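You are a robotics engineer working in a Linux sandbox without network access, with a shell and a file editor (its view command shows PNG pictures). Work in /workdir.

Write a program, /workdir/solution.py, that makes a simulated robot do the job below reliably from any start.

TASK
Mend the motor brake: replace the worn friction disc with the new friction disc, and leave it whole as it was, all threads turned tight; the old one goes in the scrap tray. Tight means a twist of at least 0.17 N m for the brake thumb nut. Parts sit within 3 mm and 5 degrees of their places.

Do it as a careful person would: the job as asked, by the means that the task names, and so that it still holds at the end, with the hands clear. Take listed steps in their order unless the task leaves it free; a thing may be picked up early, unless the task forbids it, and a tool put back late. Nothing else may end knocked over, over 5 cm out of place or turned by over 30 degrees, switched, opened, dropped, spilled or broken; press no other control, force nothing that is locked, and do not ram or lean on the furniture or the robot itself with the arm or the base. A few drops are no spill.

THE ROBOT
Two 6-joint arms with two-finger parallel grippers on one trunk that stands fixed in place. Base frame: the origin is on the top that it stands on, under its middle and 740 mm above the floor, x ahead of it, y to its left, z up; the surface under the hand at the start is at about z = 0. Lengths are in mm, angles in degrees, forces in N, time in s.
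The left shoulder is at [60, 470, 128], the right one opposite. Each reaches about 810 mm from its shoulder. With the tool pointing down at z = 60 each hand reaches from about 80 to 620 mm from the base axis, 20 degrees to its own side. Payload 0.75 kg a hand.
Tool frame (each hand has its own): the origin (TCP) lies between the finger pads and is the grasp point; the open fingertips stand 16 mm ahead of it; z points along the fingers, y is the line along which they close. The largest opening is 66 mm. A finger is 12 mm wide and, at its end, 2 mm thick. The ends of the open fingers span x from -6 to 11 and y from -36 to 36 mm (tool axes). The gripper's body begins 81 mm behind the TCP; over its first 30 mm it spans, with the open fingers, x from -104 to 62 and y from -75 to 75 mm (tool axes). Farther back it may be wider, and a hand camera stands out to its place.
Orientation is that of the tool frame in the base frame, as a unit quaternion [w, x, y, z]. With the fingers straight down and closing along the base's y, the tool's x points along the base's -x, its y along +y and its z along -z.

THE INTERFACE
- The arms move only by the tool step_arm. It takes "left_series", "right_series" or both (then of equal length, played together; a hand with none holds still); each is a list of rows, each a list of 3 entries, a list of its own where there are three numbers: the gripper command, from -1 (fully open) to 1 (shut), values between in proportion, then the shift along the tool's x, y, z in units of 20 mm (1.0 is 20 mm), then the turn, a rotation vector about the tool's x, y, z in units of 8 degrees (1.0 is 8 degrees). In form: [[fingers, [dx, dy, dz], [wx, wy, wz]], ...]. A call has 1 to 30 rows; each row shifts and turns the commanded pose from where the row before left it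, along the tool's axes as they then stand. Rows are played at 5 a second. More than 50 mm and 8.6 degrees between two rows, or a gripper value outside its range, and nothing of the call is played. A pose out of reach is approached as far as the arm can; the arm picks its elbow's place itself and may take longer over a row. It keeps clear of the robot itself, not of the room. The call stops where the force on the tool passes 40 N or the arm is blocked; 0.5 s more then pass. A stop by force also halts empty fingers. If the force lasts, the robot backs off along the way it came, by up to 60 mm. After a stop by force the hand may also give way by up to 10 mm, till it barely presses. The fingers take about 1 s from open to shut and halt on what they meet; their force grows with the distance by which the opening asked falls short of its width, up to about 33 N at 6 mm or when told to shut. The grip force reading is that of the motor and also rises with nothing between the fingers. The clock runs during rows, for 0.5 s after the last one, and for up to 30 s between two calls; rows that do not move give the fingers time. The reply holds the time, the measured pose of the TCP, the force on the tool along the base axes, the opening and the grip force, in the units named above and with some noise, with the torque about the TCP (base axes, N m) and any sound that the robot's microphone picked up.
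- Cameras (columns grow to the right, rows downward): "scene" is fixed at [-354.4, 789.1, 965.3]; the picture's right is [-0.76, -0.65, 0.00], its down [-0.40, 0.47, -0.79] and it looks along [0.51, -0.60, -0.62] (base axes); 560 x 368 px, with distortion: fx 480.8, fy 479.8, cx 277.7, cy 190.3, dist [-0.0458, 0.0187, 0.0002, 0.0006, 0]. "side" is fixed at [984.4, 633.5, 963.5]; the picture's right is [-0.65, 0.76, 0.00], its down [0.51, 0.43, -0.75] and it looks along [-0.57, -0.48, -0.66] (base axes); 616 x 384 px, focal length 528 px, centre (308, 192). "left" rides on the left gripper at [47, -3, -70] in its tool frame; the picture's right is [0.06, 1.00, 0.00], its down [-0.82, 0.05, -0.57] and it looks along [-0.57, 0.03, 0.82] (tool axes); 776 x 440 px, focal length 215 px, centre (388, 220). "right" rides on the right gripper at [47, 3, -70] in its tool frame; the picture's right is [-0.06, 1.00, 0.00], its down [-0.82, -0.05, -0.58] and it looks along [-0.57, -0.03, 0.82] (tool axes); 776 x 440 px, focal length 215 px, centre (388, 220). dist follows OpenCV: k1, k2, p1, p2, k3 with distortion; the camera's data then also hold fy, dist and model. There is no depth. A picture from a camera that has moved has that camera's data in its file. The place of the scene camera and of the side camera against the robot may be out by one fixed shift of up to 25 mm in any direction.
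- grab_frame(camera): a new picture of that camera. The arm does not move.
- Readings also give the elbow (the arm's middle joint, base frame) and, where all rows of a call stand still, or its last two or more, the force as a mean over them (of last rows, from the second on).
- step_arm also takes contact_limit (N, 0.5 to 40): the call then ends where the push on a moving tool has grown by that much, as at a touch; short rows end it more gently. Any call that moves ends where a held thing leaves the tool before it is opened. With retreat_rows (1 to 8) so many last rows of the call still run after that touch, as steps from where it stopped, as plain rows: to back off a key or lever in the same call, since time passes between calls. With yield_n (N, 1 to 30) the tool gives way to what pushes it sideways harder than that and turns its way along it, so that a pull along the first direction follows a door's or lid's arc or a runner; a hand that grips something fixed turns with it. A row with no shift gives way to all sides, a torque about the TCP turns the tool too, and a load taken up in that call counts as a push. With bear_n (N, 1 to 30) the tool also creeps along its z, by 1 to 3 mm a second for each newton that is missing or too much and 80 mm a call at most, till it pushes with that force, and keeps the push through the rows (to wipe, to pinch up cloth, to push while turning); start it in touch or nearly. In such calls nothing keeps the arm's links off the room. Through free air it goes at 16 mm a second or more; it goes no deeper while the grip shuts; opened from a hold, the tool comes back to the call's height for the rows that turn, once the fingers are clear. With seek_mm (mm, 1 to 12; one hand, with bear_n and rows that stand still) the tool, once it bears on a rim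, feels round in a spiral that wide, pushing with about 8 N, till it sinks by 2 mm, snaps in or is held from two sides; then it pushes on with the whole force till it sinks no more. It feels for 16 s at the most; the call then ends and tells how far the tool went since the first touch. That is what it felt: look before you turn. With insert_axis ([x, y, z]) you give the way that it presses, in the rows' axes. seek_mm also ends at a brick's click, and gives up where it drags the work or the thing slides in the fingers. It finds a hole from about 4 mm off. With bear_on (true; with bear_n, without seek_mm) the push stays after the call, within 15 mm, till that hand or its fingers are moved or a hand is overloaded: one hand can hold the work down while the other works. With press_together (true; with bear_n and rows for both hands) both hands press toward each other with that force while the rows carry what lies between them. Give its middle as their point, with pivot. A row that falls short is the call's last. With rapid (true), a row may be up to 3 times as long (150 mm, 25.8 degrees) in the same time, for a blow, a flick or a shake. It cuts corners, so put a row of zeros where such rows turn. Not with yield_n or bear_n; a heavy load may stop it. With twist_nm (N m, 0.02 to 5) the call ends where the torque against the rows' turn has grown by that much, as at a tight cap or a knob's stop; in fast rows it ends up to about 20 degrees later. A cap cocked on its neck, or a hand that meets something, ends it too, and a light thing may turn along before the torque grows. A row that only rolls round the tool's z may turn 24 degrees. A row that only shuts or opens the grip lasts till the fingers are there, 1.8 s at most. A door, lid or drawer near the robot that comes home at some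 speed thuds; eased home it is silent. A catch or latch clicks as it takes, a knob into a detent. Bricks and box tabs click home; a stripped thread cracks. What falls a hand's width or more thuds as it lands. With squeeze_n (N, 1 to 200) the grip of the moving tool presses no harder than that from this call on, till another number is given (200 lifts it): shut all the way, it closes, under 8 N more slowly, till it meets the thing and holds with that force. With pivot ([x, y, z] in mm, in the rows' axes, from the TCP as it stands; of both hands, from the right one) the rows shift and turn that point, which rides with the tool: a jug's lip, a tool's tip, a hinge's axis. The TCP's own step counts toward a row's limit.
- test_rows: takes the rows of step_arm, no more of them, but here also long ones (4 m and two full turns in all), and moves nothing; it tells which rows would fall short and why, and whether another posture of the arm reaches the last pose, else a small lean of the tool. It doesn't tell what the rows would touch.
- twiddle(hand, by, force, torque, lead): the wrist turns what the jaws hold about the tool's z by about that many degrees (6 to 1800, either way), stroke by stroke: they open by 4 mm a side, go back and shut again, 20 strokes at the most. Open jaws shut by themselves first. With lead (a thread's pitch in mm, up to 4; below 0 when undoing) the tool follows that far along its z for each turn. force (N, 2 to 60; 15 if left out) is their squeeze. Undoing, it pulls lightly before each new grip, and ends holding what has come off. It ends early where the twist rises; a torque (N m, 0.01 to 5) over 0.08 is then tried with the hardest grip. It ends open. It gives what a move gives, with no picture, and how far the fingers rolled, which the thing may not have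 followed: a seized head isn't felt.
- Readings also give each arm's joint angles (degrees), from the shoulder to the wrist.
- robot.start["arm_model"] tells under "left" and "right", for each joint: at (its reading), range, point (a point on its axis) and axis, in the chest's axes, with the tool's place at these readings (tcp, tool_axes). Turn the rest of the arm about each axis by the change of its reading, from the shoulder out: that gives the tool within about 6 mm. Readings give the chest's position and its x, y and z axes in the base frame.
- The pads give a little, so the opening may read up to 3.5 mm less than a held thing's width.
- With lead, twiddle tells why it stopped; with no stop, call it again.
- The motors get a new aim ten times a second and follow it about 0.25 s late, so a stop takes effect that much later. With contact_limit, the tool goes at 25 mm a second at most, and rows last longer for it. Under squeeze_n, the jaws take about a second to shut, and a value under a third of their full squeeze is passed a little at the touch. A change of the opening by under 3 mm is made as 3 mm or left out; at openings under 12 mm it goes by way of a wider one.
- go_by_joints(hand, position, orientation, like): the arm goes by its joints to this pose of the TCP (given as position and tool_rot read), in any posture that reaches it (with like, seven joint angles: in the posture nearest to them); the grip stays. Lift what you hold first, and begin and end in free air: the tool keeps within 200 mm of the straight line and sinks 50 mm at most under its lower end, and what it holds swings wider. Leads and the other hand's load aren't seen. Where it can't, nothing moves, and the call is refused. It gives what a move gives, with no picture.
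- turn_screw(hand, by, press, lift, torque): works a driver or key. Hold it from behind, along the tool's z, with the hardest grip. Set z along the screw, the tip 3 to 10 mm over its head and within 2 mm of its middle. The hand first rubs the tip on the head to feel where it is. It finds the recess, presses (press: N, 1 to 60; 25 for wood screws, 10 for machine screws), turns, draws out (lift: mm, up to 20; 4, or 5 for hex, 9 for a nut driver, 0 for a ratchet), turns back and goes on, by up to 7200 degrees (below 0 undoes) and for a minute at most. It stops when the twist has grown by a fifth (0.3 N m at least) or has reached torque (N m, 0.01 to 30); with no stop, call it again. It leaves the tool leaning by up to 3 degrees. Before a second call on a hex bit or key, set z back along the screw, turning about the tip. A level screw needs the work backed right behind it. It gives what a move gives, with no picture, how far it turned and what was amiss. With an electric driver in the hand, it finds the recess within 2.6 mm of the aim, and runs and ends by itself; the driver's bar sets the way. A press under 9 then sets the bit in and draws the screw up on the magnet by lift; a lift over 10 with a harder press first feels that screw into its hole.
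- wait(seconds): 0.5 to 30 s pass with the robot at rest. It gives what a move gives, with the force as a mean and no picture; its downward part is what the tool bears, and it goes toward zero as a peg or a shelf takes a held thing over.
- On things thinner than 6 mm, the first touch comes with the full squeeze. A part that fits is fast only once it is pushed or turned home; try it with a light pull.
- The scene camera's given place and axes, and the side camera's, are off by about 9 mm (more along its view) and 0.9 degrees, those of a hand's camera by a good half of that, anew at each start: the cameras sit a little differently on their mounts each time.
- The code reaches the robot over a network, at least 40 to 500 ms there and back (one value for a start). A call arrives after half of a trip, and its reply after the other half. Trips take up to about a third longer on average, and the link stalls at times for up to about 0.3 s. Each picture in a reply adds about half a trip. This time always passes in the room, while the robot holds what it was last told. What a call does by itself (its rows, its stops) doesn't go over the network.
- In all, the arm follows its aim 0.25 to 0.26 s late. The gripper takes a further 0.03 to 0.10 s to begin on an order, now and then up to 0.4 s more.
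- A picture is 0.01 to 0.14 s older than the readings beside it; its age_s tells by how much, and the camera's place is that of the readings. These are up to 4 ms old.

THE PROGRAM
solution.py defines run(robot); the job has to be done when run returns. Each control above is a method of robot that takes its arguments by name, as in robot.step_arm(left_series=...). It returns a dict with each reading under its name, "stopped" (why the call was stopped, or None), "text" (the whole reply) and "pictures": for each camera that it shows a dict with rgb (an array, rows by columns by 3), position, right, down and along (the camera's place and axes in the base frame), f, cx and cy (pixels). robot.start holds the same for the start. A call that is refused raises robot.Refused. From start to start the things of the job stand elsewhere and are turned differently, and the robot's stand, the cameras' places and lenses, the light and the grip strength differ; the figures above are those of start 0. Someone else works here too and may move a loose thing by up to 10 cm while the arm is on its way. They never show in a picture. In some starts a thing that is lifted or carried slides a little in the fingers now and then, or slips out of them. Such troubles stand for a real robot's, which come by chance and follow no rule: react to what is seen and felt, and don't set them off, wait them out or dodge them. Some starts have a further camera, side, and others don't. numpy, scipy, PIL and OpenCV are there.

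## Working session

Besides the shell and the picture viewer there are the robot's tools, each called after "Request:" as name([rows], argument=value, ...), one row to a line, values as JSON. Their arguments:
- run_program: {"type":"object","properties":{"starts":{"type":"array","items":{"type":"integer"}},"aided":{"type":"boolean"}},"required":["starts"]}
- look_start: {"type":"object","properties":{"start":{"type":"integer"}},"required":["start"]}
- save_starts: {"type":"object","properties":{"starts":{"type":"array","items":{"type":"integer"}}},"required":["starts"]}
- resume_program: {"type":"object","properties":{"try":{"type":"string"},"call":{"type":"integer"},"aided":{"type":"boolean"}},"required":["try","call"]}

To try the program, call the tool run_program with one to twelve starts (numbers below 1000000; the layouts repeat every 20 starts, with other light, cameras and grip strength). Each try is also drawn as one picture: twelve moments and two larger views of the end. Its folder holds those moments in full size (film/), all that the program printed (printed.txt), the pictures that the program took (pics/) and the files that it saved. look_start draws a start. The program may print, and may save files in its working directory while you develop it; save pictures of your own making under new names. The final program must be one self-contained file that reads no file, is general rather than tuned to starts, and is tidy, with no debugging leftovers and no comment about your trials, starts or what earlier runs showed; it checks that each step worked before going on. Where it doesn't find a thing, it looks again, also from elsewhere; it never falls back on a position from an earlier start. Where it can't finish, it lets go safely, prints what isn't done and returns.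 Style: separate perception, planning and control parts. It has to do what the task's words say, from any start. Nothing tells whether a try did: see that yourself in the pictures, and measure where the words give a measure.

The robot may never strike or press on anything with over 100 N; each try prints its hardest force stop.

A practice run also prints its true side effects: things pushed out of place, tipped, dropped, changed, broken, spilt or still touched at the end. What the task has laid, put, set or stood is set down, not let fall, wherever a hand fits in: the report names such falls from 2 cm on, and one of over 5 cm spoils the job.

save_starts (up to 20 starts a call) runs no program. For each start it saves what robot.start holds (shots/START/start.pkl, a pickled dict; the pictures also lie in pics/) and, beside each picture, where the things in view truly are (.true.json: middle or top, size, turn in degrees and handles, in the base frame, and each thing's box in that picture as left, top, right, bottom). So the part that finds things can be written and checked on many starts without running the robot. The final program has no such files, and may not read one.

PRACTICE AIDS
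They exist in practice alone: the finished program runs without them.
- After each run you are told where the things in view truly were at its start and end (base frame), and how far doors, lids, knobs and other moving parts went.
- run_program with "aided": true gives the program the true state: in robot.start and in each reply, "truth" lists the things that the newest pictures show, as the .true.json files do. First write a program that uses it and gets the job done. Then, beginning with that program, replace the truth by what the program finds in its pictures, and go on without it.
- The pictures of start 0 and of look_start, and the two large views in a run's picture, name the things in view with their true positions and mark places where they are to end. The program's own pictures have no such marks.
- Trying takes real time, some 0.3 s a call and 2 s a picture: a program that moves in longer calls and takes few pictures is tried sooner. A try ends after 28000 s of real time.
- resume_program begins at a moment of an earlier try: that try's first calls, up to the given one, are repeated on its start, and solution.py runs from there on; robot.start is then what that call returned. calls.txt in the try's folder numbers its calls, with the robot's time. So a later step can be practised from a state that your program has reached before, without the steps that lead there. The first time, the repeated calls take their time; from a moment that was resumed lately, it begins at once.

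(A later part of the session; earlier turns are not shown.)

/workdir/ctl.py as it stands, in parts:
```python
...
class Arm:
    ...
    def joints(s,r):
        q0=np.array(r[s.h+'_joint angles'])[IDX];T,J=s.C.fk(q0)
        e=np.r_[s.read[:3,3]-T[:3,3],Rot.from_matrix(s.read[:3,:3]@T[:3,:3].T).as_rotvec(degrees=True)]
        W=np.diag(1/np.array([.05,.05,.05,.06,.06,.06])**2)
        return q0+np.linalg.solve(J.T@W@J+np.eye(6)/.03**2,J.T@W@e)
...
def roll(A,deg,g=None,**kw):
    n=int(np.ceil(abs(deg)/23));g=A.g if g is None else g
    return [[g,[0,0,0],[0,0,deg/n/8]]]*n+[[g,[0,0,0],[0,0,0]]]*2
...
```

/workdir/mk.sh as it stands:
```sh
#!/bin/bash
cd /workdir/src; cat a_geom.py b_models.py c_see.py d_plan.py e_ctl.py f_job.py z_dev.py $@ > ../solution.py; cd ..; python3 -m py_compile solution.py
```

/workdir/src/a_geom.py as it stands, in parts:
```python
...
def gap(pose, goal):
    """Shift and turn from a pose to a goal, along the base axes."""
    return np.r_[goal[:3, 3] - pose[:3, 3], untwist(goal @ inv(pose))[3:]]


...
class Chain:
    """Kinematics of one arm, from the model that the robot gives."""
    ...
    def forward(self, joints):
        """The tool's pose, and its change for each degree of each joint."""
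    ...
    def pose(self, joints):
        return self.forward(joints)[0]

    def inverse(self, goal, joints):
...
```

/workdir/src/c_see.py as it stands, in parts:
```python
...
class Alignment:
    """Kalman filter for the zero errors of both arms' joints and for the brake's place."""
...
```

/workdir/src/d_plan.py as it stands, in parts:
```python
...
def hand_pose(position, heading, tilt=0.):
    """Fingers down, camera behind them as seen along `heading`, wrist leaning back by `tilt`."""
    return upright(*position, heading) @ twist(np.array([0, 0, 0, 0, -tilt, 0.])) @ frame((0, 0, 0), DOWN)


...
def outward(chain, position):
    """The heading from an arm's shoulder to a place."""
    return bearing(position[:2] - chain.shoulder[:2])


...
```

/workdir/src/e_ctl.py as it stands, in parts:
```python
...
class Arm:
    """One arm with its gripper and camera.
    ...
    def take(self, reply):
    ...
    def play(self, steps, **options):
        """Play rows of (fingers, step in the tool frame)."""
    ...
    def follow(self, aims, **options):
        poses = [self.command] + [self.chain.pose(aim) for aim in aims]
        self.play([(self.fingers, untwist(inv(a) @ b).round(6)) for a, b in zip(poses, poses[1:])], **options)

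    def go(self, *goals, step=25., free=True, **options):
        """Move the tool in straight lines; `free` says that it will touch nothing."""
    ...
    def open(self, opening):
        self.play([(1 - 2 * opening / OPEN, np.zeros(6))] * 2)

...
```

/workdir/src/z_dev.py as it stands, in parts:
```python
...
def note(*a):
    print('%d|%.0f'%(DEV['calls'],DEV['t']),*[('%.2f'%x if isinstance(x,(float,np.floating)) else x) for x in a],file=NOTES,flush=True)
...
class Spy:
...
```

```bash
cd /workdir; cat > src/x_id.py <<'EOF'
def run(robot):
    al=Alignment();A=Arm(robot,'right',al);s=-1
    def sync(T):
        q=np.zeros(7);q[Chain.MOVING]=A.joints
        r=robot.go_by_joints(hand='right',position=T[:3,3].tolist(),orientation=np.roll(Rotation.from_matrix(T[:3,:3]).as_quat(),1).tolist(),like=q.tolist());A.take(r);A.command=T;A.aim=A.chain.inverse(T,A.joints)
    sync(A.reading)
    def at(p):return hand_pose(p,outward(A.chain,np.array(p)))
    sg=np.array([1,1,1,1,-1,1.])
    def probe(tag):
        q=A.joints.copy();E=[]
        for w in(-1,1):
            aim=q+sg*(0 if w>0 else -3)
            A.follow([(A.aim+aim)/2,aim,aim,aim]);E.append(aim-A.joints)
        c=(E[0]+E[1])/2-np.array([0,.35-.0035*480,-.42,0,0,0])
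        print(tag,c,A.chain.forward(A.joints)[1]@c,gap(A.chain.pose(A.joints),A.reading)[:3])
    P=at((295,-50,200));Q=at((200,-330,200))
    A.go(P);probe('first');probe('again');probe('again')
    for step in(35,35,35,12,12,12):
        A.go(Q,step=step);A.go(P,step=step);probe('loop%d'%step)
    for k in range(3):
        sync(A.command);probe('sync')
    for k in range(3):
        A.go(Q,step=35);A.go(P,step=35);sync(A.command);probe('loop+sync')
EOF
./mk.sh x_id.py
```

```text
(no output)
```

Request:
run_program(starts=[63], aided=true)

```text
start 63: the program ran to its end; ended at 128 s after 56 calls; force stops 0; side effects: none; picture: runs/011_start63/film.png
truly, at the start (base frame, mm): new friction disc middle [295.0, 200.0, 17.0], turned -76.0 degrees; brake armature middle [295.0, 0.0, 71.0], turned -90.0 degrees; brake magnet middle [295.0, 0.0, 89.0], turned -90.0 degrees; brake thumb nut middle [295.0, 41.0, 109.0], turned -90.0 degrees; brake thumb nut middle [295.0, -41.0, 109.0], turned -90.0 degrees; white brake fan middle [295.0, 0.0, 138.0], turned -90.0 degrees; worn friction disc middle [295.0, 0.0, 63.0], turned -90.0 degrees; scrap top [295.0, -250.0, 5.0], turned -90.0 degrees; scrap tray middle [295.0, -250.0, 18.0], turned -90.0 degrees; brake leaflet middle [629.0, 117.0, 133.0], turned -79.0 degrees
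truly, at the end (base frame, mm): new friction disc middle [295.0, 200.0, 17.0], turned -76.0 degrees; brake armature middle [295.0, 0.0, 71.0], turned -90.0 degrees; brake magnet middle [295.0, 0.0, 89.0], turned -90.0 degrees; brake thumb nut middle [295.0, 41.0, 109.0], turned -90.0 degrees; brake thumb nut middle [295.0, -41.0, 109.0], turned -90.0 degrees; white brake fan middle [295.0, 0.0, 138.0], turned -90.0 degrees; worn friction disc middle [295.0, 0.0, 63.0], turned -90.0 degrees; scrap top [295.0, -250.0, 5.0], turned -90.0 degrees; scrap tray middle [295.0, -250.0, 18.0], turned -90.0 degrees; brake leaflet middle [629.0, 117.0, 133.0], turned -79.0 degrees
first [-0.18  0.15 -0.23 -0.05  0.14 -0.1 ] [ 1.62 -0.45 -0.06 -0.07 -0.01 -0.08] [ 0.01  0.01 -0.01]
again [-0.15 -0.09 -0.27  0.02  0.19 -0.13] [ 1.12 -0.47  2.18  0.17 -0.06 -0.03] [ 0.02  0.02 -0.01]
again [-0.18 -0.06  0.05  0.11 -0.14 -0.14] [ 1.07 -0.31  0.19  0.18  0.03 -0.03] [0.02 0.02 0.01]
loop35 [-0.13  0.2  -0.07  0.22 -0.11 -0.01] [ 0.68  0.57 -1.32  0.09  0.2  -0.1 ] [ 0.01  0.02 -0.  ]
loop35 [-0.31 -0.02  0.    0.13 -0.14 -0.18] [ 2.14 -0.66  0.13  0.2   0.04 -0.12] [-0.01  0.   -0.  ]
loop35 [ 0.11  0.25 -0.8   0.08  0.4   0.24] [-0.34  1.84  2.06  0.17 -0.   -0.12] [-0.    0.01 -0.01]
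loop12 [ 0.06  0.02  0.4  -0.11 -0.55  0.24] [ 0.28  0.69 -2.28  0.06 -0.16 -0.2 ] [-0.01  0.01  0.01]
loop12 [ 0.29  0.56 -0.8   0.05  0.6   0.43] [-1.79  2.21 -0.51 -0.29  0.23 -0.13] [ 0.    0.05 -0.  ]
loop12 [-0.06 -0.35  0.14 -0.09  0.25 -0.04] [-0.15 -1.87  2.19 -0.08 -0.06 -0.02] [ 0.01 -0.01  0.  ]
sync [ 0.15 -0.53  0.66  0.03 -0.21  0.13] [-2.09 -0.99  1.01  0.09 -0.01  0.02] [ 0.01  0.01 -0.01]
sync [-0.02  0.11 -0.1  -0.1  -0.03  0.03] [ 0.73  0.21 -0.45 -0.04 -0.1  -0.05] [-0.02  0.01 -0.02]
sync [-0.25  0.52 -1.14 -0.08  0.61 -0.25] [ 3.04  0.69  1.54 -0.03 -0.06 -0.  ] [ 0.01 -0.01 -0.01]
loop+sync [-0.04 -0.35  0.38  0.09 -0.13 -0.02] [-0.53 -0.99  1.02  0.13  0.03 -0.01] [-0.01 -0.02 -0.02]
loop+sync [-0.03  0.33 -0.97  0.18  0.43  0.  ] [ 0.57  1.87  2.27  0.28  0.05 -0.01] [-0.02 -0.03 -0.02]
loop+sync [-0.12  0.07 -0.31  0.09  0.19 -0.09] [ 0.76  0.    1.04  0.08  0.05 -0.02] [ 0.03  0.03 -0.  ]
```

```bash
cd /workdir; cat > src/x_id.py <<'EOF'
def run(robot):
    al=Alignment();A=Arm(robot,'right',al);s=-1
    def at(p):return hand_pose(p,outward(A.chain,np.array(p)))
    P=at((295,-50,200));Q=at((200,-330,200))
    A.go(P);T0=A.reading
    def rep(tag):note(tag,gap(T0,A.reading),A.force)
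    for k in range(15):A.play([(-1.,np.zeros(6))]*2);rep('still')
    for k in range(8):A.take(robot.wait(seconds=2));rep('wait')
    for k in range(8):A.play([(-1.,np.zeros(6))]*15);rep('still15')
    up=np.array([0,0,-10,0,0,0.])
    for k in range(15):A.play([(-1.,up),(-1.,up),(-1.,-up),(-1.,-up),(-1.,0*up),(-1.,0*up)]);rep('updown')
    up=np.array([0,0,-1,0,0,0.])
    for k in range(10):A.play([(-1.,up),(-1.,-up),(-1.,0*up),(-1.,0*up)]);rep('tiny')
    up=np.array([0,0,0,0,0,20.])
    for k in range(10):A.play([(-1.,up),(-1.,up),(-1.,-up),(-1.,-up),(-1.,0*up),(-1.,0*up)]);rep('roll')
_r2=run
def run(robot):_r2(Spy(robot))
EOF
./mk.sh x_id.py
```

```text
(no output)
```

Request:
run_program(starts=[63], aided=true)

```text
start 63: the program ran to its end; ended at 131 s after 67 calls; force stops 0; side effects: none; picture: runs/012_start63/film.png
truly, at the start (base frame, mm): new friction disc middle [295.0, 200.0, 17.0], turned -76.0 degrees; brake armature middle [295.0, 0.0, 71.0], turned -90.0 degrees; brake magnet middle [295.0, 0.0, 89.0], turned -90.0 degrees; brake thumb nut middle [295.0, 41.0, 109.0], turned -90.0 degrees; brake thumb nut middle [295.0, -41.0, 109.0], turned -90.0 degrees; white brake fan middle [295.0, 0.0, 138.0], turned -90.0 degrees; worn friction disc middle [295.0, 0.0, 63.0], turned -90.0 degrees; scrap top [295.0, -250.0, 5.0], turned -90.0 degrees; scrap tray middle [295.0, -250.0, 18.0], turned -90.0 degrees; brake leaflet middle [629.0, 117.0, 133.0], turned -79.0 degrees
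truly, at the end (base frame, mm): new friction disc middle [295.0, 200.0, 17.0], turned -76.0 degrees; brake armature middle [295.0, 0.0, 71.0], turned -90.0 degrees; brake magnet middle [295.0, 0.0, 89.0], turned -90.0 degrees; brake thumb nut middle [295.0, 41.0, 109.0], turned -90.0 degrees; brake thumb nut middle [295.0, -41.0, 109.0], turned -90.0 degrees; white brake fan middle [295.0, 0.0, 138.0], turned -90.0 degrees; worn friction disc middle [295.0, 0.0, 63.0], turned -90.0 degrees; scrap top [295.0, -250.0, 5.0], turned -90.0 degrees; scrap tray middle [295.0, -250.0, 18.0], turned -90.0 degrees; brake leaflet middle [629.0, 117.0, 133.0], turned -79.0 degrees
```

```bash
cd /workdir; cat runs/012_start63/notes.txt
```

```text
2|4 still [ 0.1  0.1  0.3  0.   0.  -0. ] [-2.5 -3.6 -3.2]
3|6 still [ 0.2  0.2  0.5  0.   0.  -0. ] [-1.5 -2.8 -2.2]
4|7 still [ 0.1   0.5   0.8   0.16 -0.04 -0.  ] [-1.1 -2.7 -1.1]
5|8 still [ 0.2   0.5   1.    0.16 -0.04 -0.  ] [-1.1 -2.4 -2. ]
6|9 still [ 0.2   0.6   1.1   0.16 -0.04 -0.  ] [-0.8 -1.5 -1.4]
7|10 still [ 0.3   0.7   1.3   0.21 -0.14 -0.  ] [-0.7 -1.9 -1.5]
8|11 still [ 0.4   0.9   0.9   0.21 -0.14 -0.  ] [-0.8 -0.8 -0.1]
9|12 still [ 0.4   1.    1.    0.21 -0.14 -0.  ] [-1.6  0.2 -2.2]
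10|13 still [ 0.5   1.    1.1   0.21 -0.14 -0.  ] [ 0.3 -0.3 -0.7]
11|14 still [ 0.5   1.    1.2   0.37 -0.18 -0.  ] [ 0.6  0.3 -1.6]
12|15 still [ 0.5   1.1   1.3   0.37 -0.18 -0.  ] [ 0.2 -0.6 -1.5]
13|16 still [ 0.6   1.1   1.4   0.37 -0.18 -0.  ] [ 0.  -0.4 -0.7]
14|17 still [ 0.8   0.8   1.7   0.37 -0.18 -0.  ] [-0.3 -0.6 -0.3]
15|18 still [ 0.8   0.8   1.8   0.37 -0.18 -0.  ] [0.1 0.1 0. ]
16|19 still [ 0.9   0.9   1.8   0.37 -0.18 -0.  ] [ 0.6 -0.5 -1. ]
17|22 wait [ 0.9   0.9   2.    0.37 -0.18 -0.  ] [-0.5  0.7 -0.9]
18|25 wait [ 1.    0.9   2.1   0.37 -0.18 -0.  ] [ 1.2  0.1 -0.4]
19|27 wait [ 1.    0.9   2.2   0.37 -0.18 -0.  ] [-0.6  0.6  0.5]
20|30 wait [ 0.8   1.    2.6   0.37 -0.18 -0.  ] [ 0.5  0.1 -0.1]
21|32 wait [ 0.8   1.1   2.6   0.53 -0.22 -0.  ] [ 0.3  0.5 -0.5]
22|35 wait [ 0.8   1.1   2.7   0.53 -0.22 -0.  ] [0.8 0.4 0.2]
23|38 wait [ 0.8   1.1   2.8   0.53 -0.22 -0.  ] [ 0.   0.8 -0.5]
24|40 wait [ 0.9   1.1   2.8   0.53 -0.22 -0.  ] [0.7 0.6 0.2]
25|44 still15 [ 0.9   1.1   2.9   0.53 -0.22 -0.  ] [0.4 0.3 0. ]
26|48 still15 [ 0.9   1.1   2.9   0.53 -0.22 -0.  ] [-0.3  0.8  0.6]
27|51 still15 [ 0.9   1.1   3.    0.53 -0.22 -0.  ] [0.3 1.1 0.1]
28|55 still15 [ 0.9   1.1   3.    0.53 -0.22 -0.  ] [ 0.5 -0.5 -0.6]
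29|59 still15 [ 0.9   1.1   3.1   0.53 -0.22 -0.  ] [1.6 0.6 0.1]
30|62 still15 [ 0.9   1.1   3.1   0.53 -0.22 -0.  ] [-0.2  0.1 -0.3]
31|66 still15 [ 0.9   1.1   3.1   0.53 -0.22 -0.  ] [ 0.5 -0.2 -0.2]
32|70 still15 [ 1.    1.    3.    0.53 -0.22 -0.  ] [1.3 0.5 0. ]
33|72 updown [ 2.5   1.1   0.1  -0.   -0.   -0.26] [ 7.2 12.1  6.6]
34|73 updown [ 3.    1.7   1.8   0.37 -0.18 -0.  ] [ 6.5 11.2  6.1]
35|75 updown [ 2.9   0.6  -1.4  -0.   -0.   -0.26] [ 6.8 14.8  6.7]
36|77 updown [ 3.5   1.5   2.8   0.37 -0.18 -0.26] [ 6.7 11.5  6.4]
37|79 updown [ 2.6   2.1   1.1   0.37 -0.18 -0.26] [ 6.9 11.7  6.2]
38|81 updown [ 2.8   1.8   1.    0.37 -0.18 -0.26] [ 6.8 11.9  6.3]
39|83 updown [ 1.9   1.2  -2.7  -0.   -0.   -0.41] [ 7.9 13.3  5.7]
40|84 updown [ 2.4   1.4  -0.4   0.21 -0.14 -0.26] [ 6.7 12.   5.8]
41|86 updown [ 2.1   2.2   2.3   0.53 -0.22 -0.26] [7.  9.8 6. ]
42|88 updown [ 2.7   2.3   4.    0.58 -0.32 -0.41] [5.7 8.5 6.3]
43|90 updown [ 3.1   2.7   5.6   0.74 -0.36 -0.41] [5.  7.4 7.4]
44|92 updown [ 0.9   2.7   0.3   0.37 -0.18 -0.41] [ 6.5 10.7  6.7]
45|94 updown [ 0.5   1.3  -2.   -0.   -0.   -0.26] [ 8.3 13.9  6. ]
46|96 updown [ 1.9   1.5   0.    0.21 -0.14 -0.16] [ 6.  12.7  6.3]
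47|97 updown [ 2.4   2.1   4.4   0.58 -0.32 -0.41] [5.4 9.9 7.1]
48|99 tiny [ 2.3   2.    4.1   0.59 -0.32 -0.26] [4.9 8.7 5.9]
49|100 tiny [ 2.2   2.    3.9   0.43 -0.28 -0.26] [4.3 7.5 4. ]
50|102 tiny [ 2.2   2.1   3.8   0.43 -0.28 -0.26] [4.1 6.7 3.6]
51|103 tiny [ 2.    1.9   2.2   0.37 -0.18 -0.26] [ 6.1 10.2  5. ]
52|105 tiny [ 1.7   1.9   1.    0.21 -0.14 -0.26] [ 6.9 11.3  6.5]
53|106 tiny [ 1.7   1.8   0.8   0.37 -0.18 -0.16] [6.1 9.7 3.7]
54|108 tiny [ 1.7   1.8   0.7   0.37 -0.18 -0.16] [6.3 9.6 5.6]
55|109 tiny [ 1.7   1.7   0.6   0.37 -0.18 -0.16] [2.9 5.5 1.3]
56|110 tiny [ 1.6   1.6   0.6   0.37 -0.18 -0.16] [2.3 5.2 1.8]
57|112 tiny [ 1.6   1.5   0.6   0.37 -0.18 -0.16] [4.3 7.5 3.8]
58|114 roll [ 1.7   1.4   0.7   0.27 -0.24 -0.41] [-3.5 -7.1 -6.2]
59|116 roll [ 1.3   1.6   1.    0.27 -0.24 -0.41] [0.  1.4 0.5]
60|118 roll [ 1.3   1.8   0.6   0.33 -0.34 -0.26] [2.8 6.2 3.7]
61|119 roll [ 1.1   1.7   0.6   0.37 -0.18 -0.41] [ 0.  -0.7 -1.3]
62|121 roll [ 1.1   1.7   0.7   0.37 -0.18 -0.26] [1.9 4.  0.6]
63|123 roll [ 1.1   1.7   1.    0.37 -0.18 -0.16] [-3.1 -7.  -4.8]
64|125 roll [ 1.2   1.5   1.4   0.37 -0.18 -0.26] [-2.2 -4.2 -3.4]
65|127 roll [ 1.3   1.6   1.5   0.37 -0.18 -0.41] [ 0.7  0.5 -0.6]
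66|129 roll [ 1.2   1.7   1.2   0.37 -0.18 -0.26] [2.6 4.3 1.1]
67|130 roll [ 1.3   1.7   1.1   0.53 -0.22 -0.41] [3.7 6.7 3.3]
```

```bash
cd /workdir; tail -42 runs/009_start0/notes.txt | cut -c1-150 | head -32; python3 - <<'EOF'
import pickle
S=pickle.load(open('shots/0/start.pkl','rb'))
print({k:v for k,v in S['pictures']['left'].items() if k!='rgb'})
print(S['arm_model']['left']['range'], [k for k in S])
EOF
cat mo.py
```

```text
525|1088       brake magnet [295.0, 0.0, 89.0] -90.00 0
525|1088       brake thumb nut [295.0, 41.0, 109.0] -132.00 0
525|1088       brake thumb nut [295.0, -41.0, 109.0] -65.00 0
525|1088       white brake fan [159.0, 159.0, 16.0] -72.00 0
525|1088       worn friction disc [291.0, -246.0, 10.0] -136.00 0
525|1088       scrap tray [295.0, -250.0, 18.0] -90.00 0
527|1092 pic 68 left [162.81 155.93 103.03]
527|1092 find fan 0.91 [ 2.33  1.   -0.03 -0.32 -0.11  0.  ]
529|1094 pic 69 left [163.35 157.36  58.91]
529|1094 find fan 0.88 [-0.06 -0.23  0.11 -0.29 -0.16 -0.  ]
534|1102 grip fan 25.00
537|1110 pic 70 left [297.17  -1.71 197.88]
537|1110 held fan 0.92 [-0.07  0.03 -0.3   0.01 -0.57 -0.  ]
537|1110 look left 0.96 [-0.13 -0.18 -0.24 -0.02  0.04 -0.01] off [-0.63 -0.2   0.05  1.72 -0.94 -1.4 ] [299.07   0.19  -0.06]
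539|1112 pic 71 left [298.15  -1.75 173.44]
539|1112 held fan 0.92 [-0.01 -0.02 -0.03 -0.05  0.01 -0.01]
539|1112 look left 0.94 [-0.03  0.16  0.18  0.01  0.01  0.  ] off [-0.63 -0.22  0.06  1.71 -0.91 -1.4 ] [299.05   0.19  -0.05]
540|1114 stop 144 [-0.21 -1.24 -6.36  0.6   0.31 -0.16] [-5.1  8.3 -6.5]
541|1115 depth 14 [ 0.27 -0.86 13.87 -0.1   0.04  0.3 ] [  9.2 -18.1   8.4] None
542|1117 depth 8 [ 0.    0.17 12.2  -0.64 -0.31  0.08] [  6.5 -13.8   5.8] None
543|1118 depth 2 [ 0.21  0.24  1.34  0.05 -0.06 -0.23] [-1.3  3.  10. ] None
544|1120 depth -3 [ 0.13  0.31  1.29 -0.38 -0.06  0.24] [  9.8 -16.    9.5] None
545|1122 depth -8 [ 0.11  0.43  1.19 -0.55 -0.36  0.19] [ 2.3 -3.8 21.8] None
546|1124 depth -13 [-0.01  0.54  1.01 -1.01 -0.61 -0.05] [ 1.7 -2.9 25.4] None
547|1126 depth -18 [ 0.09  0.61  0.97 -1.48 -0.52  0.22] [ 0.9  0.  28.2] None
548|1129 TEXT heard: snap
548|1129 depth -23 [-0.11  0.47 -1.54 -1.91 -0.89 -0.06] [ 1.6 -3.7 31.2] None
549|1129 pic 72 left [298.81  -0.4  149.77]
549|1129 held fan 1.00 [ 1.13 -0.2  -1.96  1.12  1.35  0.01]
549|1129 look left 0.89 [ 0.13 -0.3  -0.21 -0.05 -0.03 -0.04] off [-0.63 -0.19  0.04  1.71 -0.98 -1.43] [299.07   0.18  -0.06]
549|1129 seated [ 0.32  0.65  0.18 -0.61  0.21 -0.09]
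554|1137 pic 73 left [299.16  -0.65 168.34]
{'position': array([226.6,  94.6, 373.7]), 'right': array([-0.0583,  0.9982,  0.012 ]), 'down': array([0.8208, 0.0411, 0.5696]), 'along': array([ 0.5681,  0.043 , -0.8218]), 'f': 214.7, 'cx': 388.0, 'cy': 220.0, 'age_s': 0.053}
[[-175.0, 175.0], [-104.0, 70.0], [0.0, 0.0], [2.0, 178.0], [-175.0, 175.0], [-105.0, 126.0], [-175.0, 175.0]] ['stopped', 'text', 'time_s', 'left_position', 'left_tool_rot', 'left_ft_force', 'left_ft_torque', 'left_width', 'left_finger_force', 'left_joint angles', 'left_elbow', 'right_position', 'right_tool_rot', 'right_ft_force', 'right_ft_torque', 'right_width', 'right_finger_force', 'right_joint angles', 'right_elbow', 'chest position', 'chest axes', 'pictures', 'arm_model']
import cv2,numpy as np,pickle,sys,glob
# usage: mo.py run[_start] idx,.. [k] [x,y,w,h flipped] [cols] [nofit]
a=sys.argv[1].split('_');d=sorted(glob.glob(f'runs/{int(a[0]):03d}_'+(f'start{a[1]}' if len(a)>1 else '*')))[0];L=pickle.load(open(d+'/dev.pkl','rb'))['pics']
k=float(sys.argv[3]) if len(sys.argv)>3 else 1;x,y,w,h=eval(sys.argv[4]) if len(sys.argv)>4 else (0,0,776,440);cols=int(sys.argv[5]) if len(sys.argv)>5 else 2
o=[]
for i in eval('['+sys.argv[2]+']'):
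    im=cv2.imdecode(L[i]['png'],1)[::-1,::-1,::-1][y:y+h,x:x+w];im=cv2.resize((255*(im/255.)**.8).astype(np.uint8),None,fx=k,fy=k,interpolation=cv2.INTER_CUBIC)
    for (u,_),c in zip(L[i]['fits'] if len(sys.argv)<7 else [],[(0,0,255),(255,0,255),(0,255,255),(255,255,0)]*9):
        for p in u:cv2.circle(im,tuple(np.round(((np.array([775-x,439-y])-p+.5)*k-.5)*16).astype(int)),14,c,-1,cv2.LINE_AA,4)
    cv2.putText(im,f'{i}',(4,16),0,.55,(0,255,255),1);o.append(im)
while len(o)%cols:o.append(o[0]*0)
cv2.imwrite('v/a.png',np.vstack([np.hstack(o[i:i+cols]) for i in range(0,len(o),cols)]))
```

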